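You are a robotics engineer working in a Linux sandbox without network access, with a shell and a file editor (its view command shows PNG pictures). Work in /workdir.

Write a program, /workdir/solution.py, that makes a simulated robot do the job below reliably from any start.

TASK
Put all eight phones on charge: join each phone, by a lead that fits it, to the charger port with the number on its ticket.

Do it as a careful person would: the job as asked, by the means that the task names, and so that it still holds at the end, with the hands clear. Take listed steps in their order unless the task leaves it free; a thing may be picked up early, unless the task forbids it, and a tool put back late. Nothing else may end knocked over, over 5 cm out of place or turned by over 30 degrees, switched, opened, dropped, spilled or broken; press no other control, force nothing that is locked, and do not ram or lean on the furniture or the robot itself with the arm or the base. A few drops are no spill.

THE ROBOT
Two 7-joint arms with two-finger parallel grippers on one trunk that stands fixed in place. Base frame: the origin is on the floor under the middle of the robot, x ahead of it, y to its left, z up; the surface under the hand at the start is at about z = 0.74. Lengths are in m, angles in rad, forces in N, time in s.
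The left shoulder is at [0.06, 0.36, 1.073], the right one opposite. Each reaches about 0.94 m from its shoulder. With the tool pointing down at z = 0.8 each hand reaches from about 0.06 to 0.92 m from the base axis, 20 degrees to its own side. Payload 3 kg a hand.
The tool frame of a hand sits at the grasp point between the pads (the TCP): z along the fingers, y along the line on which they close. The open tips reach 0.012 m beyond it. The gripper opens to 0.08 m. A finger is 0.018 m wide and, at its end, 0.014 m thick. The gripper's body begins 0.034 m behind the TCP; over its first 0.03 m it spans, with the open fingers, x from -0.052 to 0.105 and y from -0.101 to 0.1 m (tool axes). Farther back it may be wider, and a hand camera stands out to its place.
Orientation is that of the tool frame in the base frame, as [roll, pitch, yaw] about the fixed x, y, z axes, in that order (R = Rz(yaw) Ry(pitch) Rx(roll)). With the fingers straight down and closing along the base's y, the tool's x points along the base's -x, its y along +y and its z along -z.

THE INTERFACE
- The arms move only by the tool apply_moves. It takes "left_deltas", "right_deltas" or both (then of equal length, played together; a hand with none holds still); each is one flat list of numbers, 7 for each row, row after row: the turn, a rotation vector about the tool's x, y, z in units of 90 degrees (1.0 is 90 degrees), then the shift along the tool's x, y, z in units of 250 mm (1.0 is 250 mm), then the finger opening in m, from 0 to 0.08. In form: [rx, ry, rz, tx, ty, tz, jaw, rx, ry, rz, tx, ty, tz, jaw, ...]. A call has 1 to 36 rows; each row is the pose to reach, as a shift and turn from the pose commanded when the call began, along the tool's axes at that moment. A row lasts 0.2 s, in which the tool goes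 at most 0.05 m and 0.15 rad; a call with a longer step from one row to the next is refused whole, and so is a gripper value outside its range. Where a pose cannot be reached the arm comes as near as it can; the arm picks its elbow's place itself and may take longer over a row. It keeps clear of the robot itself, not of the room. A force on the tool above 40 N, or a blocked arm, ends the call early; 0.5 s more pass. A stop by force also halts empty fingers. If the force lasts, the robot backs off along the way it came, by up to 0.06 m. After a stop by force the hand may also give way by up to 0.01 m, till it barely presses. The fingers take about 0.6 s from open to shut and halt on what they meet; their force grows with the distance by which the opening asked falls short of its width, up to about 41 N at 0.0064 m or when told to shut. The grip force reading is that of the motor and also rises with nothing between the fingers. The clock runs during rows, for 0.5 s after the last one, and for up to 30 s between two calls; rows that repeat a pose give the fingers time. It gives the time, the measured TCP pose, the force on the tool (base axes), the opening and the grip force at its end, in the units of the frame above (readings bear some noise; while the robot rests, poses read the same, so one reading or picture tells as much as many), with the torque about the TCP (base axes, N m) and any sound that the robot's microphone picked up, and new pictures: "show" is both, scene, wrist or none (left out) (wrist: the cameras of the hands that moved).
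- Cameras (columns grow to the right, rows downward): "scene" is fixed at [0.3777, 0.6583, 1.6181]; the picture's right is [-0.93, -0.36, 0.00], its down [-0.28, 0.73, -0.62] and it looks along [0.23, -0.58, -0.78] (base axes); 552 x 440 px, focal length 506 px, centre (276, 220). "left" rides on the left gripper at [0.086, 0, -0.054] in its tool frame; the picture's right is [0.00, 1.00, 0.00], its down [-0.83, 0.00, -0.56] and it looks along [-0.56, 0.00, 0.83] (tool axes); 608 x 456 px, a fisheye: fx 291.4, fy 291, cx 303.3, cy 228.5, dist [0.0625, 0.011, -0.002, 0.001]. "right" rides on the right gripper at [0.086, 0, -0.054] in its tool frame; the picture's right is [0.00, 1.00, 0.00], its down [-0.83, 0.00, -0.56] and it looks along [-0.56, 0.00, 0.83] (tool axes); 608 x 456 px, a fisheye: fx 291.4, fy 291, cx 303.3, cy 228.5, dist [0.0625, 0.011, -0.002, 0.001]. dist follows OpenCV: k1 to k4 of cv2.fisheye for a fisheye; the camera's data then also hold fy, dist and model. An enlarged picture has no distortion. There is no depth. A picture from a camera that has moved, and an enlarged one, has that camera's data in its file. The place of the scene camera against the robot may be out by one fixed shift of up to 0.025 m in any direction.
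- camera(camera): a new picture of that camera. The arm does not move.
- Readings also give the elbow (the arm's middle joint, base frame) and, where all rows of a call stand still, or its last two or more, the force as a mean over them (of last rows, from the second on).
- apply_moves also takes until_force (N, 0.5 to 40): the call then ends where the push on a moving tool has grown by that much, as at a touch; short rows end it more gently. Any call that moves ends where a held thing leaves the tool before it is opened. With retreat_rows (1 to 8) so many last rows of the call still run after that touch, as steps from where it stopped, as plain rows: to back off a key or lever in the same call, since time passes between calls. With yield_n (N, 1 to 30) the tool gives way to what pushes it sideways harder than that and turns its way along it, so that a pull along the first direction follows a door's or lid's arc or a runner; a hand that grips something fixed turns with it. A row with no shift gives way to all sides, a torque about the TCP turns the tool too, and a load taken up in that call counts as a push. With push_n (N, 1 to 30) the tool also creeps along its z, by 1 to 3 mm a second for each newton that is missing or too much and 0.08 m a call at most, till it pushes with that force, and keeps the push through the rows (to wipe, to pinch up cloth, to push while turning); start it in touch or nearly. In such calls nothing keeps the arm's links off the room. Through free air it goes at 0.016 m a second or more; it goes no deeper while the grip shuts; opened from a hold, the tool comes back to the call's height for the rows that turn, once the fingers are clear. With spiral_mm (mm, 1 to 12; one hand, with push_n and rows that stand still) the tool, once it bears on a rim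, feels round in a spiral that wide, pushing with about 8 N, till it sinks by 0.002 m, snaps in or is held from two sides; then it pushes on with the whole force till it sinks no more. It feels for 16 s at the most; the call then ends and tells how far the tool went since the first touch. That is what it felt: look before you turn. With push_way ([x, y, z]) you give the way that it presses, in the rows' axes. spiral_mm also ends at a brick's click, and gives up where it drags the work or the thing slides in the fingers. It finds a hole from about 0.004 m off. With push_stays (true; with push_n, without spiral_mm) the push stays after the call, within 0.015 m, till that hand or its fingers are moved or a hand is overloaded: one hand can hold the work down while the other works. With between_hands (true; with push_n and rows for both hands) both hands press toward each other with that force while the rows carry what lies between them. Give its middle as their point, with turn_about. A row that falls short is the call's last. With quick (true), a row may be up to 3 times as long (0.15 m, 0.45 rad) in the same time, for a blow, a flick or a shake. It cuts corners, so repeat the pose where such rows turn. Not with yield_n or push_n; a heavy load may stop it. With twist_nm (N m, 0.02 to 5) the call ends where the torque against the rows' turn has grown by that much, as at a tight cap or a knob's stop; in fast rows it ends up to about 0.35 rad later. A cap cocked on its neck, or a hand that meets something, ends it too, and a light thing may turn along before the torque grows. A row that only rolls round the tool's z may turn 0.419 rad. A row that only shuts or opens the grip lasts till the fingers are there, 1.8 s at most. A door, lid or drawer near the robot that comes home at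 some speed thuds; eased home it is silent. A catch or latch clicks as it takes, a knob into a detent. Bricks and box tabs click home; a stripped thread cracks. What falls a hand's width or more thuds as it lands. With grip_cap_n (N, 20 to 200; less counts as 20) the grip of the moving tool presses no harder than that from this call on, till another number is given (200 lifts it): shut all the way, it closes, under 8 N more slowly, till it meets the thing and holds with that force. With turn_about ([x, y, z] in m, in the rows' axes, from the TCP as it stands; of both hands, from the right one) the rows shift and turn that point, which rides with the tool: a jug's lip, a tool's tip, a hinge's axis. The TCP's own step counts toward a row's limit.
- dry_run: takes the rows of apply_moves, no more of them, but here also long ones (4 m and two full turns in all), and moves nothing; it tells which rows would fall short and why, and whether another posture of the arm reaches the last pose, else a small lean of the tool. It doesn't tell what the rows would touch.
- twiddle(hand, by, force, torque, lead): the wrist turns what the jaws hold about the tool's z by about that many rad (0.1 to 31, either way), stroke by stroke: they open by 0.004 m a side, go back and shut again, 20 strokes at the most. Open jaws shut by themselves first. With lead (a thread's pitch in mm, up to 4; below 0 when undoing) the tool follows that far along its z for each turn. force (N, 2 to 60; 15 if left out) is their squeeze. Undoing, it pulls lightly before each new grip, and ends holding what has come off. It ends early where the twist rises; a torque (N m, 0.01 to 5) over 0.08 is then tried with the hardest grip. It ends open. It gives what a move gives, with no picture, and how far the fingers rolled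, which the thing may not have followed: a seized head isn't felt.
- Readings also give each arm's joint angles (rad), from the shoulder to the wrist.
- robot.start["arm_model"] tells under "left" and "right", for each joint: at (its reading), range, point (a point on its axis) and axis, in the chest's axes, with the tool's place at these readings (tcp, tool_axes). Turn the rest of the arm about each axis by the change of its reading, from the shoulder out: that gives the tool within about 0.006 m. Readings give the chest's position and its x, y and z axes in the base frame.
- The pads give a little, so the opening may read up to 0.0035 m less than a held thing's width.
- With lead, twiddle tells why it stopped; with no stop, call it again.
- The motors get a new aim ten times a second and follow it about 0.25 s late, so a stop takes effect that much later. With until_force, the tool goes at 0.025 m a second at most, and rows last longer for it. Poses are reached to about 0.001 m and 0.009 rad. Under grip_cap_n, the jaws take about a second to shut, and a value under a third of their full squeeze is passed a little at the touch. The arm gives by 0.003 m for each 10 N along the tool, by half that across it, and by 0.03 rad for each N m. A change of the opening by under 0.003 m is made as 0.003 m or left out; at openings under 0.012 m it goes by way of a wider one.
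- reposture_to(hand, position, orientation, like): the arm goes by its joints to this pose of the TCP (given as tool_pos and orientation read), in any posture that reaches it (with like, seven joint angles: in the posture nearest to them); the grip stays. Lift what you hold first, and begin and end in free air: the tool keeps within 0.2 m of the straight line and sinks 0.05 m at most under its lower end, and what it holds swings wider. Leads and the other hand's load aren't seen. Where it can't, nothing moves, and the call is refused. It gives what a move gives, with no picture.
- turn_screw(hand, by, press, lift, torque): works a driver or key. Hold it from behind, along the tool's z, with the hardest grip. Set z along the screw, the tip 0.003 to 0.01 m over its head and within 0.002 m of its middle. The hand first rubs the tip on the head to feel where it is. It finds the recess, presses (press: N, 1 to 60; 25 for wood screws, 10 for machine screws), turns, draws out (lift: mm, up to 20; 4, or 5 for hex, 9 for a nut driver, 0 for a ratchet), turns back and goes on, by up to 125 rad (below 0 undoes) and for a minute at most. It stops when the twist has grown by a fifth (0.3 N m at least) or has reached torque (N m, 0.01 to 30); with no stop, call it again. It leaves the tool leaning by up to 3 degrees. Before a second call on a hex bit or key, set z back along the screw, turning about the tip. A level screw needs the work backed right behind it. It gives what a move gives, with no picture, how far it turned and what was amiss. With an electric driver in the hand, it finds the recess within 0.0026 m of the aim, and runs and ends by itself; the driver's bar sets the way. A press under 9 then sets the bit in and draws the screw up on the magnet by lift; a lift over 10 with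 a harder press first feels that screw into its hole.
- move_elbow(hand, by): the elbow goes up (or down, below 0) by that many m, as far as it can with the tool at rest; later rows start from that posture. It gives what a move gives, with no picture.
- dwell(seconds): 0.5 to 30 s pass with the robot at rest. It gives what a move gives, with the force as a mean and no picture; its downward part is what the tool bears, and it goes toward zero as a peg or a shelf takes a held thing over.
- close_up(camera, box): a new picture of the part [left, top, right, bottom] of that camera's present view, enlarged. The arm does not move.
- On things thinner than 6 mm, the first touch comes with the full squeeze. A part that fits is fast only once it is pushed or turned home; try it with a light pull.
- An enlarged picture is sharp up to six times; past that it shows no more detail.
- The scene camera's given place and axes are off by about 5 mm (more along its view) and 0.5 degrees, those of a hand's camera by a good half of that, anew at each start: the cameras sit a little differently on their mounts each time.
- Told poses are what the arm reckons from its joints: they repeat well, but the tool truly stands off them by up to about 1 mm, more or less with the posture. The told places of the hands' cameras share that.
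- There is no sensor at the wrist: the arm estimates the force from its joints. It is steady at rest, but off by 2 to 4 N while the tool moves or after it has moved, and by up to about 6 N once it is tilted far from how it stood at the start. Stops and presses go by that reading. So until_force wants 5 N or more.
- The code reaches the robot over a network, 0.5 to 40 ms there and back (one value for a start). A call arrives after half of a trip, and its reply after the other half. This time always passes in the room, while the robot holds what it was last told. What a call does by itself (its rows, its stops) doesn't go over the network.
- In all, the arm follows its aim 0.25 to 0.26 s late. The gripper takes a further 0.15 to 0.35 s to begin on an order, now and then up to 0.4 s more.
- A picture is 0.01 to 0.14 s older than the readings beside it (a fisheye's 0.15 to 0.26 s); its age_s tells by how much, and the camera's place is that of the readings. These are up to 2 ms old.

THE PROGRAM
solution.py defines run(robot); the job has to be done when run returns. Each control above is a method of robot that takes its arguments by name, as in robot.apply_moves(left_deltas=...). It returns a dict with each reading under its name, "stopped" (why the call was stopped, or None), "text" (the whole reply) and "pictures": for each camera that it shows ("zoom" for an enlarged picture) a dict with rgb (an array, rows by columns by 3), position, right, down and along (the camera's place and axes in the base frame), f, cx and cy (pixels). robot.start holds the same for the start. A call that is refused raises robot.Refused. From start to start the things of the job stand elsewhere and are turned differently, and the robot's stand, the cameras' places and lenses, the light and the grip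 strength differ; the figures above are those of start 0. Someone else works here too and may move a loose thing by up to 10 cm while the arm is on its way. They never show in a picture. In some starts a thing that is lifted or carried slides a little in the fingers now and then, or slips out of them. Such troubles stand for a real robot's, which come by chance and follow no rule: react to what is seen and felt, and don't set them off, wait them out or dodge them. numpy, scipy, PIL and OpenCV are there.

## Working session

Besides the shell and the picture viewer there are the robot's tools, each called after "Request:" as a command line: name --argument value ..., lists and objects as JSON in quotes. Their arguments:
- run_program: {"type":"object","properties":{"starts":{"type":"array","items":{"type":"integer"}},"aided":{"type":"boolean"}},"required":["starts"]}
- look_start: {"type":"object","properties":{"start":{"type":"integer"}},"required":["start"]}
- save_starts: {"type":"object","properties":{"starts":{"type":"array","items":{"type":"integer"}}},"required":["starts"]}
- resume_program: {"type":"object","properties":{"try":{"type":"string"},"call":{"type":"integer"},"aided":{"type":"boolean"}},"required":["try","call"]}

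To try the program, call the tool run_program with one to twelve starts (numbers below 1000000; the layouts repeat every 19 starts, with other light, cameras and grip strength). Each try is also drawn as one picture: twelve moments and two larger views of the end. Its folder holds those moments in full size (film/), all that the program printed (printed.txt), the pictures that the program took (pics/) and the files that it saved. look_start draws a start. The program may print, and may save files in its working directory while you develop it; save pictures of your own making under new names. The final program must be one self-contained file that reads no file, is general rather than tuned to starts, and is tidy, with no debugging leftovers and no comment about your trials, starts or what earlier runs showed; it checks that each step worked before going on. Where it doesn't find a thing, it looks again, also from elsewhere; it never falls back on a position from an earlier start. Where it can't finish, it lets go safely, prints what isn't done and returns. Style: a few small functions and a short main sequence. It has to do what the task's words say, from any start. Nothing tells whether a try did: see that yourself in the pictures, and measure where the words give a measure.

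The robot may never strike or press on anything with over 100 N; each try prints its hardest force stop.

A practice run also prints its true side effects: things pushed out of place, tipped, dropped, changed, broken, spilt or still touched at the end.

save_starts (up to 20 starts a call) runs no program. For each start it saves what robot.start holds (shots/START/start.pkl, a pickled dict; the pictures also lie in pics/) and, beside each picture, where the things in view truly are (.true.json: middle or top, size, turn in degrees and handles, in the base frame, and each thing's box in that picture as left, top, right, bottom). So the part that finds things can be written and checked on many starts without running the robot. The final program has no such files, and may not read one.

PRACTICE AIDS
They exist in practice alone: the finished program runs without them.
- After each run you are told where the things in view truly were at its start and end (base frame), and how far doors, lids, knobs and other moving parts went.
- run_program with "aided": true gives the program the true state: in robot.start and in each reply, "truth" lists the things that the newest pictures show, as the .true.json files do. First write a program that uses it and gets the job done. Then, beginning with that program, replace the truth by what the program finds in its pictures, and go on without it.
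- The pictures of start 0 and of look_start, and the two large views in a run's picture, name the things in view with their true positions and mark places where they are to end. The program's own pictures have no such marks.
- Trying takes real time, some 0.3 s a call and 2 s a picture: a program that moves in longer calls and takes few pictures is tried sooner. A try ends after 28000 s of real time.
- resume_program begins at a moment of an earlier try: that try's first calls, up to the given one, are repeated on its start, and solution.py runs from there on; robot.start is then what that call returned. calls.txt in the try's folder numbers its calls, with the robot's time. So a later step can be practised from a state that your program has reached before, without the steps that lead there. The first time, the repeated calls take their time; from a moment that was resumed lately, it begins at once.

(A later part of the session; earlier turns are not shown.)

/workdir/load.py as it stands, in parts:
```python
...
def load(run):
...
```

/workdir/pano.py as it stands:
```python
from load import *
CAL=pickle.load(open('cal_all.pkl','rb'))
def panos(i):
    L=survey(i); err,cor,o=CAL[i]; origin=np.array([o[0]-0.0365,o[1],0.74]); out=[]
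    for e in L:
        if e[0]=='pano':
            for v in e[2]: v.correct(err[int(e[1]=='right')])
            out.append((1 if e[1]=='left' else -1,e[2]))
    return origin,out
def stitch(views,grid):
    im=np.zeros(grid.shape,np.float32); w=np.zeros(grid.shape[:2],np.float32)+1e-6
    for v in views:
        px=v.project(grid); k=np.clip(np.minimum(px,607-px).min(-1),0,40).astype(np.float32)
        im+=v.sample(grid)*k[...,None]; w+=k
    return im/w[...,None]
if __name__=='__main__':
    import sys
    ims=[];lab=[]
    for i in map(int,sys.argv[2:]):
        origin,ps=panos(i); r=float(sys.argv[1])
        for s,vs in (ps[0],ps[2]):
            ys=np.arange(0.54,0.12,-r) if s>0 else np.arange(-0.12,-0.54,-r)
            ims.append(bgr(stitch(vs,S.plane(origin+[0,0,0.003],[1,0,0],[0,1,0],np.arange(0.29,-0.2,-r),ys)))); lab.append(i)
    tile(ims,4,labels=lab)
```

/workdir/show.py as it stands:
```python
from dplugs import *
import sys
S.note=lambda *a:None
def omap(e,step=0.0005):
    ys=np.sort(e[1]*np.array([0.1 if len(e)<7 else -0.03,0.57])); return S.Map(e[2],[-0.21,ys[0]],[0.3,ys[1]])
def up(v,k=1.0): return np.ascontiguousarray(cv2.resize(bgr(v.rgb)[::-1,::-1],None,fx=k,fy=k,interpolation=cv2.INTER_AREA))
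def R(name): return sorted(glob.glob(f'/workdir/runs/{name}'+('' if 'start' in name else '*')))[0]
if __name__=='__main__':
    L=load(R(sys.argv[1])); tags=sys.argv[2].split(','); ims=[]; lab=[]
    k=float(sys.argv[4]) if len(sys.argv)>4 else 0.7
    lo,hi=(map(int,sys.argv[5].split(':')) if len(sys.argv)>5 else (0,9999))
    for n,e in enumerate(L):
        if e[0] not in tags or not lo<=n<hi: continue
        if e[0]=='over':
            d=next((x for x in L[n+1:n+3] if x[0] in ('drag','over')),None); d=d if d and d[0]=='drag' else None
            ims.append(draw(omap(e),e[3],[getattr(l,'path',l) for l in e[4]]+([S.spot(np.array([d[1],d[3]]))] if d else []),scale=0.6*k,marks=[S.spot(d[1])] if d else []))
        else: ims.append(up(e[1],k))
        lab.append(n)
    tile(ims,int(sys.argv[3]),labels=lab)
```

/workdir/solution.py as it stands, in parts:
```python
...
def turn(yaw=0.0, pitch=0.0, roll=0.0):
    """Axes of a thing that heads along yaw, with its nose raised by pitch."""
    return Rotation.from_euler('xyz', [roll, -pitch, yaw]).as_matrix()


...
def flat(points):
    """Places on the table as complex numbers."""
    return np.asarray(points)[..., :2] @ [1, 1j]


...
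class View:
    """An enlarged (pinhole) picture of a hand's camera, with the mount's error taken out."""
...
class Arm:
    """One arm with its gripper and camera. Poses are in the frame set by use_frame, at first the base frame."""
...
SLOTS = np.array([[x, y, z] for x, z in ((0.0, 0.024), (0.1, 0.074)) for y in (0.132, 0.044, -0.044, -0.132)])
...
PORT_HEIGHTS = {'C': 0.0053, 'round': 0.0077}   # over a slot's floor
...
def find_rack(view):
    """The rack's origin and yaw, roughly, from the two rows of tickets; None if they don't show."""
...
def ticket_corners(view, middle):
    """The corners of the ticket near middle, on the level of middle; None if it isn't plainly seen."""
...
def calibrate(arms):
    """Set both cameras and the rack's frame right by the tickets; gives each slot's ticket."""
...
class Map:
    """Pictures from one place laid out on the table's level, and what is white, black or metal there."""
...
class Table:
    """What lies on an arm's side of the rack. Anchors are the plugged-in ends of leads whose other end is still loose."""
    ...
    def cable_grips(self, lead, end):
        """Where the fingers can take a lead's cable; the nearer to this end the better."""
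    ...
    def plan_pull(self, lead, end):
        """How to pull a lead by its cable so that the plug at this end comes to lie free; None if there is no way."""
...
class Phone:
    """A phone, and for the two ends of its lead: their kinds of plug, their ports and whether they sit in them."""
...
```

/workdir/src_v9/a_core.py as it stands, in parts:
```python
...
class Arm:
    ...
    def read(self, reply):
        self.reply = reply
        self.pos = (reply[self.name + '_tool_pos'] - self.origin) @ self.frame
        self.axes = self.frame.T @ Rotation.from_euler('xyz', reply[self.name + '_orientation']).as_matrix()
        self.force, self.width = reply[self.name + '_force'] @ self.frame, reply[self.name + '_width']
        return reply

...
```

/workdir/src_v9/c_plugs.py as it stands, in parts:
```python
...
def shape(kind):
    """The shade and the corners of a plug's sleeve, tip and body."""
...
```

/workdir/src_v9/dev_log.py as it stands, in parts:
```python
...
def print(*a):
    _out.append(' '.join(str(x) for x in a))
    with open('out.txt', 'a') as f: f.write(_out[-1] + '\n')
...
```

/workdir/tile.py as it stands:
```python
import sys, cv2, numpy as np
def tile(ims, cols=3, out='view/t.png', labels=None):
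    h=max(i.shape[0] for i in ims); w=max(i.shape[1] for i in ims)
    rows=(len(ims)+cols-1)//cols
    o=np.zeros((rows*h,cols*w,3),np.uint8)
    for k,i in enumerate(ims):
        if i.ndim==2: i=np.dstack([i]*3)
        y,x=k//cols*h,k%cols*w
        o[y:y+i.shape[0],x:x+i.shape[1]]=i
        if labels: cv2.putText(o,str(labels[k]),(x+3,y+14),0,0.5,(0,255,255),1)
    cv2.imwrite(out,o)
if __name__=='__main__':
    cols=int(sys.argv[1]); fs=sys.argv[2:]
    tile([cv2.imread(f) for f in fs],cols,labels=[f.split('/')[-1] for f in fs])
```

Request:
run_program --starts '[59,60,61,62,63,64]'

```text
start 59: the program ran to its end; ended at 1174 s after 803 calls; force stops 0; side effects: none; picture: runs/090_start59/film.png
truly, at the start (base frame, m): short white lead middle [0.449, 0.317, 0.744]; white usb a plug middle [0.608, 0.315, 0.744], turned -93.0 degrees; white usb c plug middle [0.539, 0.29, 0.744], turned -95.0 degrees; short white lead middle [0.396, -0.32, 0.743]; white usb a plug middle [0.556, -0.298, 0.744], turned -83.0 degrees; white usb c plug middle [0.487, -0.333, 0.743], turned -88.0 degrees; short black lead middle [0.367, 0.449, 0.742]; black usb a plug middle [0.525, 0.421, 0.744], turned -105.0 degrees; black round plug middle [0.454, 0.407, 0.745], turned -105.0 degrees; short white lead middle [0.469, -0.333, 0.742]; white usb a plug middle [0.628, -0.304, 0.744], turned -84.0 degrees; white usb c plug middle [0.559, -0.345, 0.743], turned -82.0 degrees; short white lead middle [0.419, 0.343, 0.744]; white usb a plug middle [0.568, 0.379, 0.744], turned -90.0 degrees; white usb c plug middle [0.52, 0.335, 0.745], turned -81.0 degrees; short black lead middle [0.403, -0.238, 0.742]
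truly, at the end (base frame, m): short white lead middle [0.417, 0.085, 0.794]; white usb a plug middle [0.585, 0.024, 0.876], turned -92.0 degrees; white usb c plug middle [0.362, 0.107, 0.769], turned -90.0 degrees; short white lead middle [0.418, -0.15, 0.799]; white usb a plug middle [0.585, -0.136, 0.876], turned -91.0 degrees; white usb c plug middle [0.362, -0.157, 0.769], turned 90.0 degrees; short black lead middle [0.449, 0.086, 0.81]; black usb a plug middle [0.585, 0.055, 0.876], turned -91.0 degrees; black round plug middle [0.464, 0.019, 0.822], turned -90.0 degrees; short white lead middle [0.435, -0.133, 0.82]; white usb a plug middle [0.585, -0.041, 0.876], turned -90.0 degrees; white usb c plug middle [0.462, -0.157, 0.819], turned -90.0 degrees; short white lead middle [0.406, 0.05, 0.806]; white usb a plug middle [0.585, 0.087, 0.876], turned -90.0 degrees; white usb c plug middle [0.362, 0.019, 0.77], turned -90.0 degrees; short black lead middle [0.412, -0.122, 0.797]
Ticket 2: the A plug is in.
Ticket 2: the round plug is in.
Ticket 3: the A plug is in.
Ticket 3: the C plug is in.
Ticket 1: the A plug is in.
Ticket 1: the C plug is in.
Ticket 4: the A plug is in.
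Ticket 4: the C plug is in.
Ticket 8: the A plug is in.
Ticket 8: the C plug is in.
Ticket 7: the A plug is in.
Ticket 7: laying its lead out anew.
Ticket 7: the A plug is in.
Ticket 7: the C plug is in.
Ticket 6: the A plug is in.
Ticket 6: the round plug is in.
Ticket 5: the A plug is in.
Ticket 5: the C plug is in.
All eight phones are on charge.

start 60: the program ran to its end; ended at 1010 s after 712 calls; force stops 0; side effects: none; picture: runs/090_start60/film.png
truly, at the start (base frame, m): short white lead middle [0.442, 0.242, 0.742]; white usb a plug middle [0.601, 0.224, 0.744], turned -112.0 degrees; white usb c plug middle [0.527, 0.219, 0.743], turned -112.0 degrees; short white lead middle [0.594, -0.363, 0.746]; white usb a plug middle [0.73, -0.289, 0.744], turned -61.0 degrees; white usb c plug middle [0.688, -0.349, 0.743], turned -61.0 degrees; short black lead middle [0.521, 0.416, 0.739]; black usb a plug middle [0.674, 0.37, 0.744], turned -112.0 degrees; black round plug middle [0.602, 0.364, 0.745], turned -112.0 degrees; short white lead middle [0.444, -0.383, 0.742]; white usb a plug middle [0.6, -0.415, 0.744], turned -106.0 degrees; white usb c plug middle [0.528, -0.427, 0.743], turned -106.0 degrees; short white lead middle [0.409, 0.31, 0.742]; white usb a plug middle [0.567, 0.287, 0.744], turned -103.0 degrees; white usb c plug middle [0.495, 0.271, 0.743], turned -103.0 degrees; short black lead middle [0.456, -0.276, 0.742]
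truly, at the end (base frame, m): short white lead middle [0.506, -0.02, 0.796]; white usb a plug middle [0.685, 0.037, 0.876], turned -90.0 degrees; white usb c plug middle [0.461, -0.031, 0.77], turned 90.0 degrees; short white lead middle [0.544, -0.182, 0.816]; white usb a plug middle [0.685, -0.155, 0.876], turned -89.0 degrees; white usb c plug middle [0.562, -0.118, 0.819], turned -90.0 degrees; short black lead middle [0.567, 0.047, 0.809]; black usb a plug middle [0.685, 0.005, 0.876], turned -91.0 degrees; black round plug middle [0.563, -0.031, 0.822], turned -90.0 degrees; short white lead middle [0.535, -0.181, 0.82]; white usb a plug middle [0.685, -0.091, 0.876], turned -90.0 degrees; white usb c plug middle [0.561, -0.206, 0.82], turned -90.0 degrees; short white lead middle [0.514, 0.033, 0.793]; white usb a plug middle [0.685, -0.026, 0.876], turned -92.0 degrees; white usb c plug middle [0.461, 0.057, 0.769], turned -90.0 degrees; short black lead middle [0.512, -0.172, 0.797]
Ticket 2: the A plug is in.
Ticket 2: the round plug is in.
Ticket 3: the A plug is in.
Ticket 3: the C plug is in.
Ticket 1: the A plug is in.
Ticket 1: the C plug is in.
Ticket 4: the A plug is in.
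Ticket 4: the C plug is in.
Ticket 8: the A plug is in.
Ticket 8: the C plug is in.
Ticket 7: the A plug is in.
Ticket 7: the C plug is in.
Ticket 6: the A plug is in.
Ticket 6: the round plug is in.
Ticket 5: the A plug is in.
Ticket 5: the C plug is in.
All eight phones are on charge.

start 61: the program ran to its end; ended at 1557 s after 1060 calls; force stops 0; side effects: none; picture: runs/090_start61/film.png
truly, at the start (base frame, m): short white lead middle [0.578, 0.245, 0.745]; white usb a plug middle [0.729, 0.213, 0.744], turned -101.0 degrees; white usb c plug middle [0.657, 0.195, 0.743], turned -101.0 degrees; short white lead middle [0.546, -0.281, 0.742]; white usb a plug middle [0.701, -0.314, 0.744], turned -106.0 degrees; white usb c plug middle [0.629, -0.326, 0.743], turned -106.0 degrees; short black lead middle [0.424, 0.429, 0.742]; black usb a plug middle [0.578, 0.389, 0.744], turned -109.0 degrees; black round plug middle [0.507, 0.381, 0.745], turned -109.0 degrees; short white lead middle [0.488, -0.346, 0.742]; white usb a plug middle [0.643, -0.382, 0.744], turned -108.0 degrees; white usb c plug middle [0.57, -0.392, 0.743], turned -108.0 degrees; short white lead middle [0.573, 0.297, 0.742]; white usb a plug middle [0.711, 0.378, 0.744], turned -64.0 degrees; white usb c plug middle [0.665, 0.32, 0.743], turned -65.0 degrees; short black lead middle [0.431, -0.269, 0.743]
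truly, at the end (base frame, m): short white lead middle [0.53, 0.104, 0.806]; white usb a plug middle [0.685, 0.023, 0.876], turned -90.0 degrees; white usb c plug middle [0.462, 0.106, 0.77], turned -89.0 degrees; short white lead middle [0.525, -0.074, 0.808]; white usb a plug middle [0.685, -0.041, 0.875], turned 89.0 degrees; white usb c plug middle [0.562, -0.157, 0.819], turned 89.0 degrees; short black lead middle [0.553, 0.081, 0.816]; black usb a plug middle [0.685, 0.055, 0.876], turned -89.0 degrees; black round plug middle [0.564, 0.019, 0.822], turned 80.0 degrees; short white lead middle [0.522, -0.149, 0.799]; white usb a plug middle [0.685, -0.137, 0.876], turned -90.0 degrees; white usb c plug middle [0.462, -0.157, 0.769], turned 90.0 degrees; short white lead middle [0.513, 0.085, 0.803]; white usb a plug middle [0.685, 0.087, 0.876], turned -91.0 degrees; white usb c plug middle [0.462, 0.019, 0.77], turned -90.0 degrees; short black lead middle [0.53, -0.121, 0.807]
Ticket 2: the A plug is in.
Looking again, as the phone has given way.
Ticket 2: the phone has left its cradle.
Ticket 2: the round plug is in.
Ticket 3: the A plug is in.
Ticket 3: the C plug is in.
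Ticket 1: the A plug is in.
Ticket 1: the C plug is in.
Ticket 4: the A plug is in.
Ticket 4: the C plug is in.
Ticket 8: the A plug is in.
Ticket 8: the C plug is in.
Ticket 7: the A plug is in.
Ticket 7: the C plug is in.
Ticket 5: the A plug is in.
Ticket 5: its lead has caught on another.
Ticket 6: the A plug is in.
Ticket 6: its lead has caught on another.
Ticket 6: the A plug is in.
Ticket 7: the phone has left its cradle.
Ticket 7: the phone has left its cradle.
Ticket 7: the phone has left its cradle.
Ticket 6: the round plug is in.
Ticket 5: the A plug is in.
Ticket 5: the C plug is in.
Ticket 6: the phone has left its cradle.
Ticket 6: the phone has left its cradle.
Not back in their cradles: tickets [7].

start 62: the program ran to its end; ended at 1339 s after 905 calls; force stops 3, the hardest at 125 N; side effects: none; picture: runs/090_start62/film.png
truly, at the start (base frame, m): short white lead middle [0.539, 0.265, 0.743]; white usb a plug middle [0.672, 0.254, 0.744], turned -69.0 degrees; white usb c plug middle [0.622, 0.2, 0.743], turned -69.0 degrees; short white lead middle [0.513, -0.237, 0.752]; white usb a plug middle [0.666, -0.276, 0.744], turned -110.0 degrees; white usb c plug middle [0.593, -0.283, 0.743], turned -110.0 degrees; short black lead middle [0.531, 0.423, 0.742]; black usb a plug middle [0.69, 0.42, 0.744], turned -96.0 degrees; black round plug middle [0.623, 0.395, 0.745], turned -96.0 degrees; short white lead middle [0.475, -0.328, 0.742]; white usb a plug middle [0.635, -0.329, 0.744], turned -95.0 degrees; white usb c plug middle [0.566, -0.355, 0.743], turned -95.0 degrees; short white lead middle [0.373, 0.389, 0.742]; white usb a plug middle [0.526, 0.344, 0.744], turned -112.0 degrees; white usb c plug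 middle [0.453, 0.338, 0.743], turned -112.0 degrees; short black lead middle [0.349, -0.202, 0.741]
truly, at the end (base frame, m): short white lead middle [0.47, 0.106, 0.799]; white usb a plug middle [0.635, 0.087, 0.876], turned -90.0 degrees; white usb c plug middle [0.412, 0.019, 0.77], turned -90.0 degrees; short white lead middle [0.504, -0.115, 0.814]; white usb a plug middle [0.635, -0.041, 0.876], turned 91.0 degrees; white usb c plug middle [0.512, -0.157, 0.818], turned 90.0 degrees; short black lead middle [0.508, 0.094, 0.813]; black usb a plug middle [0.635, 0.055, 0.876], turned -90.0 degrees; black round plug middle [0.513, 0.019, 0.822], turned -90.0 degrees; short white lead middle [0.491, -0.122, 0.805]; white usb a plug middle [0.635, -0.105, 0.876], turned -89.0 degrees; white usb c plug middle [0.512, -0.069, 0.82], turned 90.0 degrees; short white lead middle [0.464, 0.083, 0.793]; white usb a plug middle [0.635, 0.023, 0.876], turned -90.0 degrees; white usb c plug middle [0.412, 0.107, 0.769], turned -90.0 degrees; short black lead middle [0.463, -0.116, 0.794]
Ticket 3: the A plug is in.
Ticket 3: the C plug is in.
Ticket 2: the A plug is in.
Ticket 2: the round plug is in.
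Ticket 1: the A plug is in.
Ticket 1: the C plug is in.
Ticket 4: the A plug is in.
Ticket 4: the C plug is in.
Ticket 8: the A plug is in.
Ticket 8: the C plug is in.
Ticket 7: the A plug is in.
Ticket 7: the C plug is in.
Looking again, as the right hand did not get to [ 0.008 -0.215  0.028]: stopped in row 2 (right hand): the force on the tool passed its limit at 125 N (the readings are from after the stop); the commanded pose is now the measured one.
Looking again, as the right hand did not get to [ 0.008 -0.214  0.028]: stopped in row 2 (right hand): the force on the tool passed its limit at 116 N (the readings are from after the stop); the commanded pose is now the measured one.
Ticket 5: laying its lead out anew.
Looking again, as the fingers did not close on the cable alone.
Ticket 6: the A plug is in.
Ticket 6: the round plug is in.
Looking again, as the fingers did not close on the cable alone.
Ticket 5: laying its lead out anew.
Looking again, as the plug is no longer where it was seen.
Ticket 5: the A plug is in.
Ticket 5: the C plug is in.
All eight phones are on charge.

start 63: the program ran to its end; ended at 967 s after 697 calls; force stops 0; side effects: none; picture: runs/090_start63/film.png
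truly, at the start (base frame, m): short white lead middle [0.44, 0.213, 0.743]; white usb a plug middle [0.597, 0.236, 0.744], turned -86.0 degrees; white usb c plug middle [0.533, 0.202, 0.743], turned -88.0 degrees; short white lead middle [0.508, -0.33, 0.742]; white usb a plug middle [0.664, -0.347, 0.744], turned -119.0 degrees; white usb c plug middle [0.59, -0.343, 0.743], turned -119.0 degrees; short black lead middle [0.392, 0.379, 0.742]; black usb a plug middle [0.548, 0.344, 0.744], turned -107.0 degrees; black round plug middle [0.477, 0.333, 0.745], turned -107.0 degrees; short white lead middle [0.403, -0.424, 0.742]; white usb a plug middle [0.562, -0.413, 0.744], turned -91.0 degrees; white usb c plug middle [0.495, -0.444, 0.743], turned -91.0 degrees; short white lead middle [0.493, 0.261, 0.743]; white usb a plug middle [0.64, 0.326, 0.744], turned -71.0 degrees; white usb c plug middle [0.584, 0.274, 0.743], turned -71.0 degrees; short black lead middle [0.34, -0.308, 0.741]
truly, at the end (base frame, m): short white lead middle [0.469, 0.034, 0.795]; white usb a plug middle [0.635, -0.027, 0.876], turned -91.0 degrees; white usb c plug middle [0.412, 0.057, 0.77], turned -89.0 degrees; short white lead middle [0.489, -0.191, 0.82]; white usb a plug middle [0.635, -0.091, 0.876], turned -90.0 degrees; white usb c plug middle [0.511, -0.207, 0.818], turned -90.0 degrees; short black lead middle [0.498, 0.037, 0.81]; black usb a plug middle [0.635, 0.005, 0.876], turned -91.0 degrees; black round plug middle [0.514, -0.031, 0.822], turned -90.0 degrees; short white lead middle [0.483, -0.173, 0.81]; white usb a plug middle [0.635, -0.155, 0.876], turned -89.0 degrees; white usb c plug middle [0.512, -0.119, 0.819], turned -89.0 degrees; short white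 lead middle [0.468, 0.045, 0.796]; white usb a plug middle [0.635, 0.037, 0.876], turned -91.0 degrees; white usb c plug middle [0.412, -0.031, 0.769], turned -90.0 degrees; short black lead middle [0.466, -0.163, 0.796]
Ticket 2: the A plug is in.
Ticket 2: the round plug is in.
Ticket 3: the A plug is in.
Ticket 3: the C plug is in.
Ticket 1: the A plug is in.
Ticket 1: the C plug is in.
Ticket 4: the A plug is in.
Ticket 4: the C plug is in.
Ticket 8: the A plug is in.
Ticket 8: the C plug is in.
Ticket 7: the A plug is in.
Ticket 7: the C plug is in.
Ticket 6: the A plug is in.
Ticket 6: the round plug is in.
Ticket 5: the A plug is in.
Ticket 5: the C plug is in.
Ticket 5: the C plug does not show as home.
All eight phones are on charge.

start 64: the program ran to its end; ended at 1033 s after 713 calls; force stops 0; side effects: none; picture: runs/090_start64/film.png
truly, at the start (base frame, m): short white lead middle [0.676, 0.291, 0.743]; white usb a plug middle [0.832, 0.325, 0.744], turned -84.0 degrees; white usb c plug middle [0.768, 0.286, 0.743], turned -85.0 degrees; short white lead middle [0.635, -0.35, 0.742]; white usb a plug middle [0.774, -0.273, 0.744], turned -65.0 degrees; white usb c plug middle [0.728, -0.329, 0.743], turned -69.0 degrees; short black lead middle [0.632, 0.405, 0.743]; black usb a plug middle [0.793, 0.414, 0.744], turned -91.0 degrees; black round plug middle [0.723, 0.384, 0.745], turned -93.0 degrees; short white lead middle [0.567, -0.393, 0.743]; white usb a plug middle [0.722, -0.369, 0.744], turned -81.0 degrees; white usb c plug middle [0.663, -0.403, 0.743], turned -86.0 degrees; short white lead middle [0.566, 0.379, 0.743]; white usb a plug middle [0.721, 0.345, 0.744], turned -104.0 degrees; white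 usb c plug middle [0.65, 0.331, 0.743], turned -106.0 degrees; short black lead middle [0.554, -0.25, 0.742]
truly, at the end (base frame, m): short white lead middle [0.609, 0.084, 0.8]; white usb a plug middle [0.785, 0.087, 0.876], turned -90.0 degrees; white usb c plug middle [0.562, 0.019, 0.769], turned 90.0 degrees; short white lead middle [0.636, -0.134, 0.82]; white usb a plug middle [0.785, -0.041, 0.876], turned -90.0 degrees; white usb c plug middle [0.662, -0.157, 0.818], turned -90.0 degrees; short black lead middle [0.667, 0.097, 0.81]; black usb a plug middle [0.785, 0.055, 0.876], turned -92.0 degrees; black round plug middle [0.663, 0.019, 0.822], turned -90.0 degrees; short white lead middle [0.636, -0.132, 0.815]; white usb a plug middle [0.785, -0.105, 0.876], turned -88.0 degrees; white usb c plug middle [0.661, -0.069, 0.819], turned -90.0 degrees; short white lead middle [0.616, 0.085, 0.793]; white usb a plug middle [0.785, 0.024, 0.876], turned -93.0 degrees; white usb c plug middle [0.561, 0.107, 0.769], turned -89.0 degrees; short black lead middle [0.613, -0.111, 0.798]
Ticket 3: the A plug is in.
Ticket 3: the C plug is in.
Ticket 2: the A plug is in.
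Ticket 2: the round plug is in.
Ticket 1: the A plug is in.
Ticket 1: the C plug is in.
Ticket 4: the A plug is in.
Ticket 4: the C plug is in.
Ticket 8: the A plug is in.
Ticket 8: the C plug is in.
Ticket 7: the A plug is in.
Ticket 7: the C plug is in.
Ticket 6: the A plug is in.
Ticket 6: the round plug is in.
Ticket 5: the A plug is in.
Ticket 5: the C plug is in.
All eight phones are on charge.
```

```bash
cd /workdir; cp solution.py solution_090.py; python - <<'E'
from PIL import Image, ImageDraw
import glob
ims=[]
for s in range(59,65):
    im=Image.open(f'runs/090_start{s}/film.png'); print(s,im.size, len(glob.glob(f'runs/090_start{s}/pics/*zoom*.png')))
E
ls runs/090_start62/pics | tail -5; ls runs/090_start62; grep -n -i 'limit\|stop' runs/090_start62/calls.txt | cut -c1-200 | head; sed -n 1,5p runs/090_start62/calls.txt | cut -c1-200; cat t1.py zl.py
```

```text
59 (1280, 1000) 237
60 (1280, 1000) 223
61 (1280, 1000) 287
62 (1280, 1000) 265
63 (1280, 1000) 220
64 (1280, 1000) 208
962_zoom.png
964_zoom.json
964_zoom.png
965_zoom.json
965_zoom.png
calls.txt
film
film.png
pics
printed.txt
solution.py
1 1.5 s apply_moves
2 3.3 s apply_moves
3 3.3 s close_up
4 5.3 s apply_moves
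5 5.4 s close_up
import sys,glob,cv2
from tile import tile
fs=sorted(glob.glob(f'/workdir/runs/{sys.argv[1]}*/pics/*_zoom.png'),key=lambda f:int(f.split('/')[-1].split('_')[0]))
k=float(sys.argv[3]); lo=int(sys.argv[4]) if len(sys.argv)>4 else 0
tile([cv2.resize(cv2.imread(f)[::-1,::-1],None,fx=k,fy=k,interpolation=cv2.INTER_AREA) for f in fs[lo:]],int(sys.argv[2]))
from show import *
# zl.py RUN count cols [size] -> the last zooms of a run
zs=sorted(glob.glob(R(sys.argv[1])+'/pics/*_zoom.png'), key=lambda f: int(os.path.basename(f).split('_')[0]))[-int(sys.argv[2]):]
s=int(sys.argv[4]) if len(sys.argv)>4 else 330
ims=[cv2.imread(z)[::-1,::-1] for z in zs]
tile([cv2.resize(i,(s,int(s*i.shape[0]/i.shape[1])),interpolation=cv2.INTER_AREA) for i in ims],int(sys.argv[3]),labels=list(range(len(ims))))
```

```bash
cd /workdir; cat > zp.py <<'E'
# zp.py RUN first last cols size [stride] -> zooms by picture number, labelled with number and camera position
import sys,glob,os,cv2,json,numpy as np
from tile import tile
r=glob.glob(f'/workdir/runs/{sys.argv[1]}*')[0]
n=lambda f:int(os.path.basename(f).split('_')[0])
zs=sorted(glob.glob(r+'/pics/*_zoom.png'),key=n)
if ',' in sys.argv[2]: zs=[z for z in zs if n(z) in map(int,sys.argv[2].strip(',').split(','))]
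else: zs=[z for z in zs if int(sys.argv[2])<=n(z)<=int(sys.argv[3])]
s=int(sys.argv[5]); ims=[cv2.imread(z)[::-1,::-1] for z in zs]
tile([cv2.resize(i,(int(s*i.shape[1]/max(i.shape)),int(s*i.shape[0]/max(i.shape))),interpolation=cv2.INTER_AREA) for i in ims],int(sys.argv[4]),labels=[n(z) for z in zs])
E
python - <<'E'
import glob,os,json
r='/workdir/runs/090_start62'
n=lambda f:int(os.path.basename(f).split('_')[0])
js=sorted(glob.glob(r+'/pics/*_zoom.json'),key=n)
print(open(js[100]).read()[:600])
for j in js:
    d=json.load(open(j))
    if 600<n(j)<760: print(n(j),[round(x,2) for x in d['position']],end='; ')
E
echo; cat runs/090_start62/printed.txt | head -30 | cut -c1-120; wc -l runs/090_start62/calls.txt
```

```text
{"position": [0.4711, 0.3109, 1.211], "right": [-0.0024, 1.0, 0.0034], "down": [0.9699, 0.0015, 0.2433], "along": [0.2433, 0.0038, -0.9699], "f": 898.9, "cx": 139.2, "cy": 307.2, "age_s": 0.236}
606 [0.47, -0.36, 1.21]; 607 [0.47, -0.36, 1.21]; 608 [0.47, -0.36, 1.21]; 609 [0.47, -0.36, 1.21]; 610 [0.47, -0.36, 1.21]; 620 [0.47, -0.36, 1.21]; 621 [0.47, -0.36, 1.21]; 622 [0.47, -0.36, 1.21]; 623 [0.47, -0.36, 1.21]; 624 [0.47, -0.36, 1.21]; 633 [0.47, -0.36, 1.21]; 634 [0.47, -0.36, 1.21]; 635 [0.47, -0.36, 1.21]; 636 [0.47, -0.36, 1.21]; 637 [0.47, -0.36, 1.21]; 648 [0.47, -0.36, 1.21]; 649 [0.47, -0.36, 1.21]; 650 [0.47, -0.36, 1.21]; 651 [0.47, -0.36, 1.21]; 652 [0.47, -0.36, 1.21]; 669 [0.47, -0.36, 1.21]; 670 [0.47, -0.36, 1.21]; 671 [0.47, -0.36, 1.21]; 672 [0.47, -0.36, 1.21]; 673 [0.47, -0.36, 1.21]; 676 [0.51, -0.41, 0.85]; 678 [0.44, -0.38, 0.85]; 691 [0.52, -0.07, 0.94]; 700 [0.47, -0.36, 1.21]; 701 [0.47, -0.36, 1.21]; 702 [0.47, -0.36, 1.21]; 703 [0.47, -0.36, 1.21]; 704 [0.47, -0.36, 1.21]; 707 [0.43, -0.34, 0.85]; 709 [0.51, -0.34, 0.85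]; 722 [0.3, -0.07, 0.84]; 732 [0.47, -0.36, 1.21]; 733 [0.47, -0.36, 1.21]; 734 [0.47, -0.36, 1.21]; 735 [0.47, -0.36, 1.21]; 736 [0.47, -0.36, 1.21]; 747 [0.47, -0.36, 1.21]; 748 [0.47, -0.36, 1.21]; 749 [0.47, -0.36, 1.21]; 750 [0.47, -0.36, 1.21]; 751 [0.47, -0.36, 1.21]; 
Ticket 3: the A plug is in.
Ticket 3: the C plug is in.
Ticket 2: the A plug is in.
Ticket 2: the round plug is in.
Ticket 1: the A plug is in.
Ticket 1: the C plug is in.
Ticket 4: the A plug is in.
Ticket 4: the C plug is in.
Ticket 8: the A plug is in.
Ticket 8: the C plug is in.
Ticket 7: the A plug is in.
Ticket 7: the C plug is in.
Looking again, as the right hand did not get to [ 0.008 -0.215  0.028]: stopped in row 2 (right hand): the force on the 
Looking again, as the right hand did not get to [ 0.008 -0.214  0.028]: stopped in row 2 (right hand): the force on the 
Ticket 5: laying its lead out anew.
Looking again, as the fingers did not close on the cable alone.
Ticket 6: the A plug is in.
Ticket 6: the round plug is in.
Looking again, as the fingers did not close on the cable alone.
Ticket 5: laying its lead out anew.
Looking again, as the plug is no longer where it was seen.
Ticket 5: the A plug is in.
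Ticket 5: the C plug is in.
All eight phones are on charge.
905 runs/090_start62/calls.txt
```

```bash
cd /workdir; python zp.py 090_start62 607,608,609,610,621,622,623,624,634,635,636,637,649,650,651,652,670,671,672,673 0 8 250; sed -n 560,640p runs/090_start62/calls.txt | tr '\n' ';' | sed 's/apply_moves/m/g; s/close_up/c/g'
```

```text
560 843.2 s m;561 845.4 s m;562 846.5 s m;563 848.1 s m;564 851.1 s m;565 851.8 s m;566 851.8 s c;567 851.9 s c;568 851.9 s c;569 852.0 s c;570 852.0 s c;571 859.1 s m;572 860.6 s m;573 861.7 s m;574 863.2 s m;575 864.3 s m;576 865.5 s m;577 868.4 s m;578 869.1 s m;579 869.1 s c;580 869.2 s c;581 869.2 s c;582 869.3 s c;583 869.3 s c;584 875.5 s m;585 877.1 s m;586 878.0 s m;587 879.5 s m;588 881.2 s m;589 882.9 s m;590 884.1 s m;591 885.4 s m;592 887.7 s m;593 888.5 s m;594 888.5 s c;595 888.5 s c;596 888.6 s c;597 888.6 s c;598 888.6 s c;599 895.6 s m;600 897.1 s m;601 898.1 s m;602 899.5 s m;603 901.3 s m;604 902.2 s m;605 909.9 s m;606 914.8 s m;607 915.9 s m;608 917.4 s m;609 918.6 s m;610 920.1 s m;611 922.6 s m;612 925.3 s reposture_to;613 926.0 s m;614 926.0 s c;615 926.1 s c;616 926.1 s c;617 926.2 s c;618 926.2 s c;619 932.1 s m;620 933.7 s m;621 933.7 s c;622 935.2 s m;623 935.3 s c;624 939.0 s m;625 940.4 s m;626 942.1 s m;627 943.2 s m;628 945.6 s m;629 949.3 s m;630 951.6 s m;631 953.5 s m;632 958.2 s m;633 958.9 s m;634 960.7 s m;635 960.7 s c;636 961.9 s m;637 964.1 s m;638 967.9 s m;639 968.8 s m;640 970.5 s m;
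```

View /workdir/view/t.png

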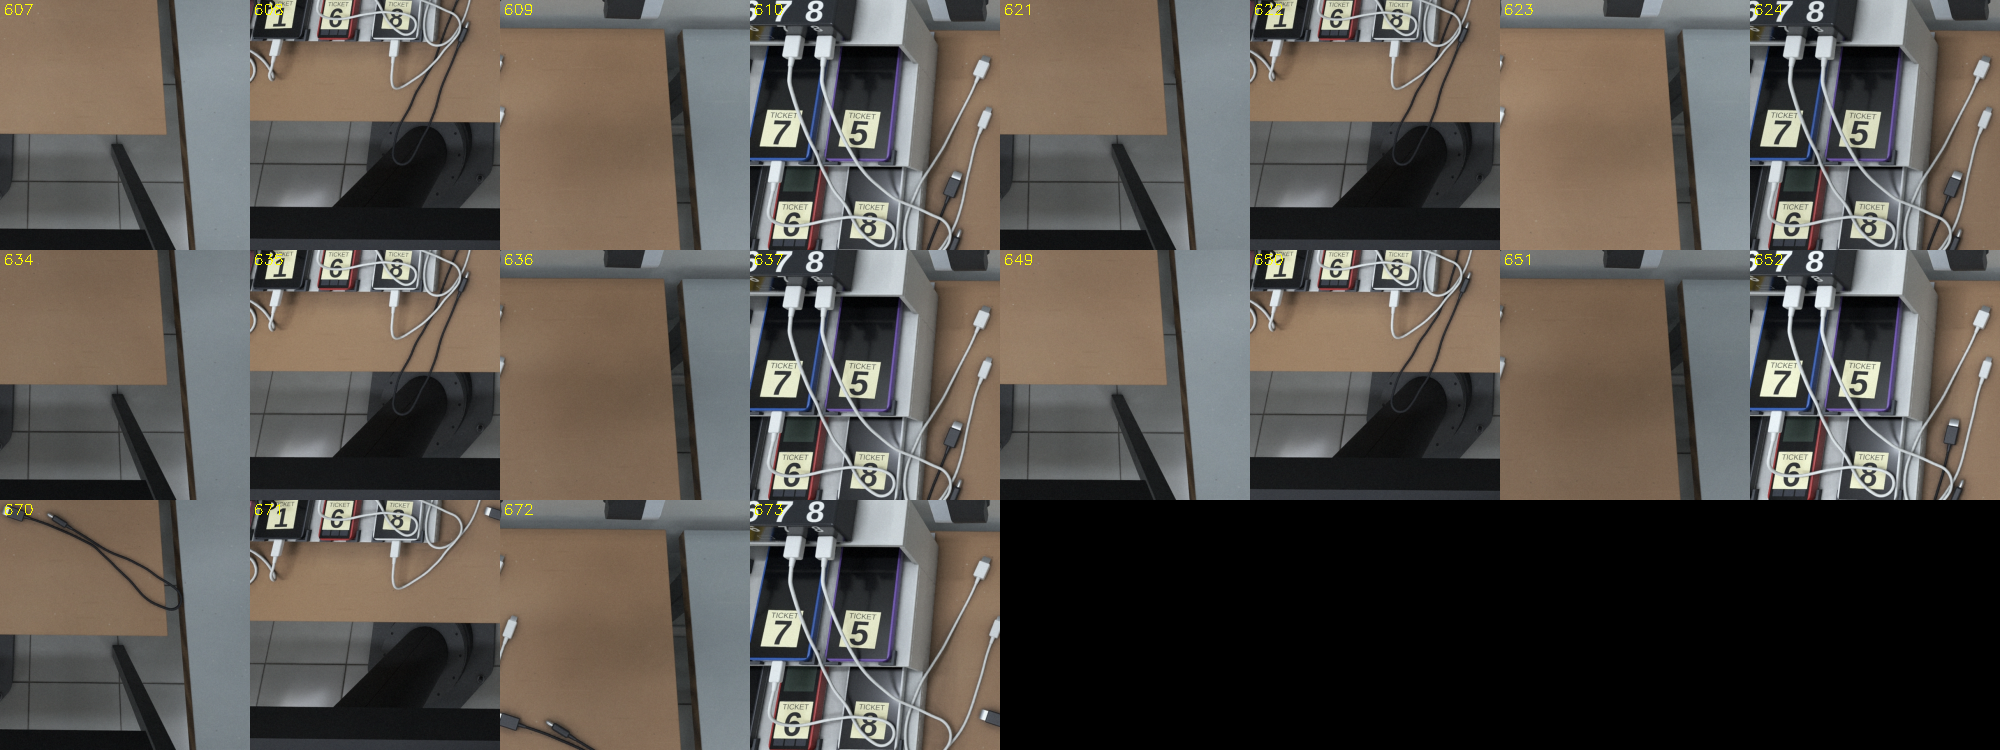

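```bash
cd /workdir; cat > off.py <<'E'
# offline tools for tidy runs: views from pics, calibration replayed from the saved zooms
import glob,os,json,numpy as np,cv2,types,pickle
import solution as S
np.set_printoptions(precision=3,suppress=True,linewidth=160)
num=lambda f:int(os.path.basename(f).split('_')[0])
class A:
    def __init__(s,side): s.side=side; s.origin=np.zeros(3); s.frame=np.eye(3); s.mount_error=np.zeros(6)
    camera_pose=S.Arm.camera_pose
    def use_frame(s,o,f): s.origin,s.frame=o,f; s.shoulder=S.flat(([0.06,s.side*0.36,0]-o)@f)
class Run:
    def __init__(s,name):
        s.dir=glob.glob(f'/workdir/runs/{name}*')[0]; s.nums=sorted(num(f) for f in glob.glob(s.dir+'/pics/*_zoom.json'))
        s.arms=L,R=A(1),A(-1); k=0
        while True:
            sc,o,yaw=S.find_rack(s.view(s.nums[k],L)); k+=1
            if sc>30: break
        for a in s.arms: a.use_frame(o,S.turn(yaw))
        it=iter(s.nums[k:])
        def sight(arm):
            out=[]
            for _ in range(6):
                v=s.view(next(it),arm)
                for t,m in enumerate(S.SLOTS+S.TICKET_AT):
                    c=S.ticket_corners(v,m)
                    if c is not None: out.append((int(arm.side<0),v,t,c))
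            return out
        S.sight_tickets=sight; s.tickets=S.calibrate(s.arms)
    def pic(s,n):
        f=glob.glob(s.dir+f'/pics/*{n:03d}_zoom.json'); f=[x for x in f if num(x)==n][0]
        d={k:np.array(v) if isinstance(v,list) else v for k,v in json.load(open(f)).items()}; d['rgb']=cv2.imread(f[:-4]+'png')[...,::-1]; return d
    def view(s,n,arm): return S.View(s.pic(n),arm)
    def map(s,n,arm):
        i=s.nums.index(n); ys=np.sort(arm.side*np.array([-0.03,0.57]))
        return S.Map([s.view(k,arm) for k in s.nums[i:i+4]],[-0.21,ys[0]],[0.3,ys[1]])
    def phones(s,arm):
        slots=[5,0,1,4] if arm.side>0 else [3,2,6,7]
        return [S.Phone(s.tickets[k],n,S.SLOTS[k]+S.PORT_HEIGHTS[n]*S.UP) for k in slots for n in ['round' if k in (5,2) else 'C']]
E
python - <<'E'
from off import *
r=Run('090_start62'); R=r.arms[1]; print(R.origin)
t=S.Table(R,r.map(607,R),[],[0,1],[],[])
for l in t.leads:
    print([p and (p.kind.name,p.pos,round(p.heading,2)) for p in l.plugs],l.burden)
    p=t.plan_pull(l,0); print('pull',p and (np.round(p.grip,3),p.goal,p.yaw))
    for g in t.cable_grips(l,0)[:8]: print('   ',np.round(g.cost,1),np.round(g.place,3),round(g.yaw,2),round(g.opening,3))
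E
python zp.py 090_start61 9999, 0 1 10 2>/dev/null; python - <<'E'
import glob,os,json
r='/workdir/runs/090_start61'
n=lambda f:int(os.path.basename(f).split('_')[0])
last=None
for j in sorted(glob.glob(r+'/pics/*_zoom.json'),key=n):
    d=json.load(open(j)); p=[round(x*100) for x in d['position']]
    if n(j)>620 and p!=last: print(n(j),*p,end='; ')
    last=p
E
```

```text
[ 0.424 -0.025  0.74 ]
[('A', array([ 0.24 , -0.25 ,  0.004]), np.float64(-0.35)), ('C', array([ 0.167, -0.258,  0.003]), np.float64(-0.33))] 0.0
pull (array([24.521+0.j   ,  0.321+0.j   ,  0.008-0.215j, -1.147+0.j   ,  0.019+0.j   ]), np.complex128(-0.06-0.4399999999999999j), np.float64(-0.43079091470072517))
    115.6 (-0.007-0.202j) -1.79 0.027
    114.4 (-0-0.209j) -1.28 0.019
    24.5 (0.008-0.215j) -1.15 0.019
    114.0 (0.016-0.22j) -0.11 0.015
    114.1 (0.025-0.225j) -0.02 0.015
    114.1 (0.035-0.228j) 0.08 0.015
    24.5 (0.044-0.231j) 0.23 0.016
    22.3 (0.054-0.233j) 0.36 0.019
[('A', array([ 0.076, -0.219,  0.004]), np.float64(-0.33)), ('round', array([ 0.004, -0.226,  0.005]), np.float64(-0.35))] 1.9500000000000002
pull (array([ 1.609+0.j   ,  0.181+0.j   , -0.093-0.155j, -0.41 +0.j   ,  0.015+0.j   ]), np.complex128(-0.039999999999999994-0.41999999999999993j), np.float64(0.4900556625825697))
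    111.6 (-0.02-0.188j) -0.05 0.015
    108.0 (-0.03-0.185j) -0.34 0.015
    100.6 (-0.039-0.182j) -0.37 0.015
    106.6 (-0.048-0.178j) -0.47 0.015
    111.2 (-0.057-0.173j) -0.51 0.015
    111.3 (-0.066-0.168j) -0.48 0.015
    21.4 (-0.075-0.163j) -0.47 0.015
    13.3 (-0.084-0.159j) -0.44 0.015
625 52 -36 121; 632 58 -32 85; 634 63 -26 85; 646 57 -4 94; 656 52 -36 121; 680 56 -11 108; 682 43 -11 105; 684 36 -11 97; 689 46 -11 103; 691 56 -11 106; 694 52 -36 121; 700 38 -37 85; 702 46 -34 85; 727 57 -7 94; 736 52 -36 121; 760 56 -11 108; 762 43 -11 105; 764 36 -11 98; 769 46 -11 103; 771 56 -11 106; 774 52 -36 121; 798 39 -42 85; 801 43 -36 85; 825 57 -7 94; 835 52 -36 121; 837 56 -11 108; 839 43 -11 105; 854 56 -11 108; 856 43 -11 105; 872 56 -11 108; 874 43 -11 105; 889 56 -11 108; 891 43 -11 105; 893 36 -11 98; 899 46 -11 103; 901 56 -11 106; 904 52 -36 121; 910 46 -23 85; 912 54 -23 85; 924 35 -7 84; 935 52 -36 121; 942 50 -39 85; 944 56 -34 85; 969 57 -4 94; 985 52 -36 121; 992 51 -48 85; 994 46 -41 85; 1008 52 -36 121; 1015 51 -28 85; 1017 59 -30 85; 1043 45 -16 88; 1054 56 -11 108; 1056 43 -11 105; 1072 56 -11 108; 1074 43 -11 105; 1085 56 -11 108; 1087 43 -11 105; 1089 36 -11 98; 1097 45 -11 103; 1100 56 -11 106; 1106 56 6 108; 1108 43 6 105; 1110 36 6 98; 1119 45 6 103; 1122 56 6 106; 
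```

View /workdir/runs/090_start61/film.png

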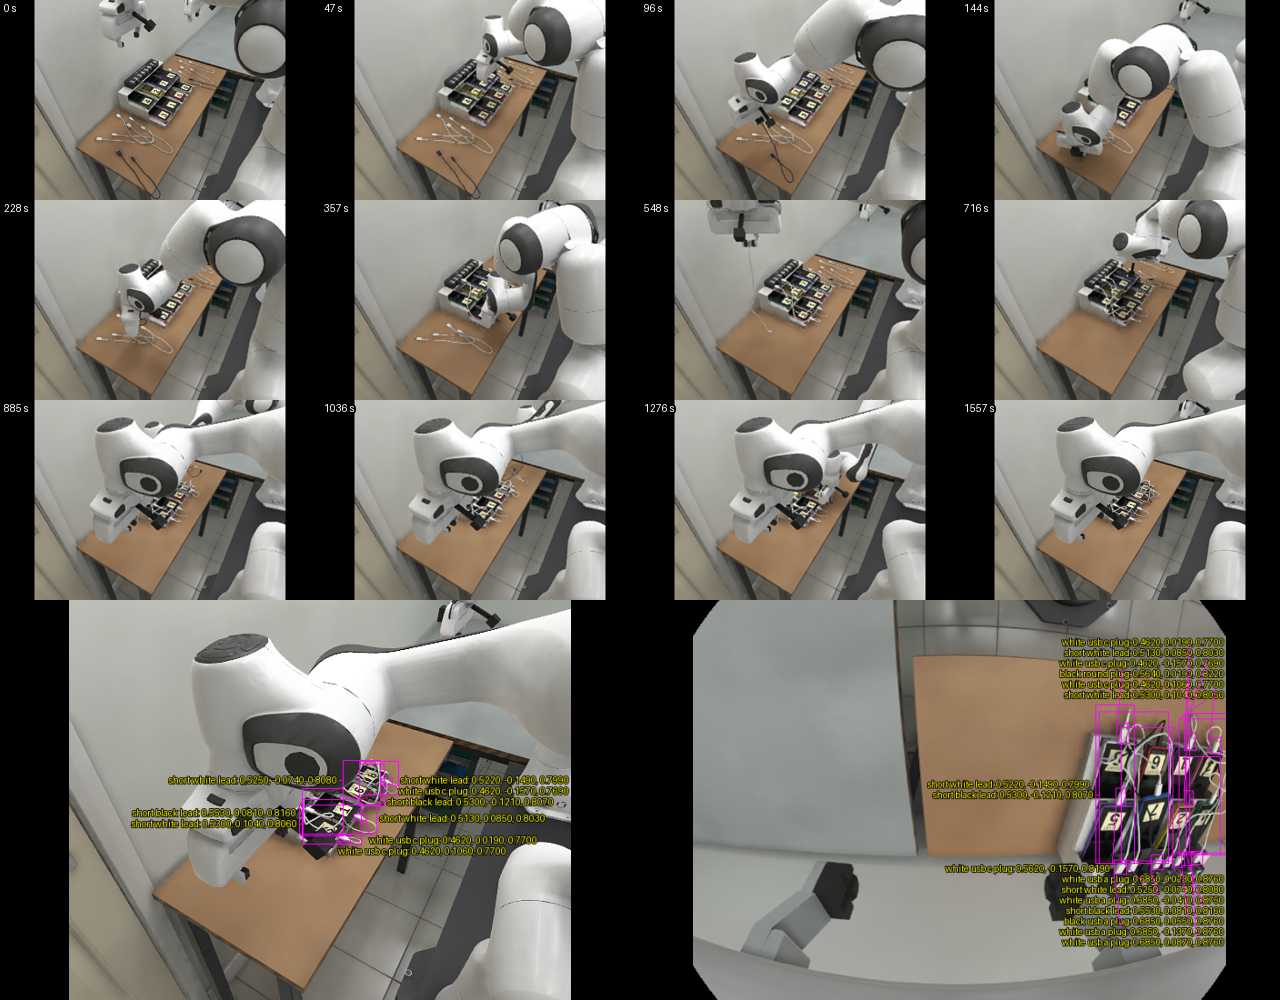

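```bash
cd /workdir; python - <<'E'
from off import *
from tile import tile
from dplugs import draw
r=Run('090_start61'); R=r.arms[1]
print([n for n in r.nums if 555<n<632])
ims=[];lab=[]
posts=[n for n in r.nums if 540<n<1010 and np.allclose(r.pic(n)['position'],[0.52,-0.36,1.21],atol=0.012)]
firsts=[n for n in posts if all(n+k in posts for k in range(4)) and n+4 not in posts]
print(firsts)
for n in firsts:
    m=r.map(n,R); ims.append(cv2.resize(np.uint8(m.rgb[::-1,::-1,::-1]),None,fx=0.39,fy=0.39,interpolation=cv2.INTER_AREA)); lab.append(n)
tile(ims[-12:],4,labels=lab[-12:])
E
cp view/t.png view/u.png; python zp.py 090_start61 760,837,839,854,872,889,891,1054,1056,1072,1085,1087 0 4 480
```

```text
[562, 563, 564, 565, 566, 569, 571, 583, 593, 594, 595, 596, 597, 600, 602, 614, 625, 626, 627, 628, 629]
[563, 594, 626, 657, 694, 737, 774, 792, 904, 936, 986]
```

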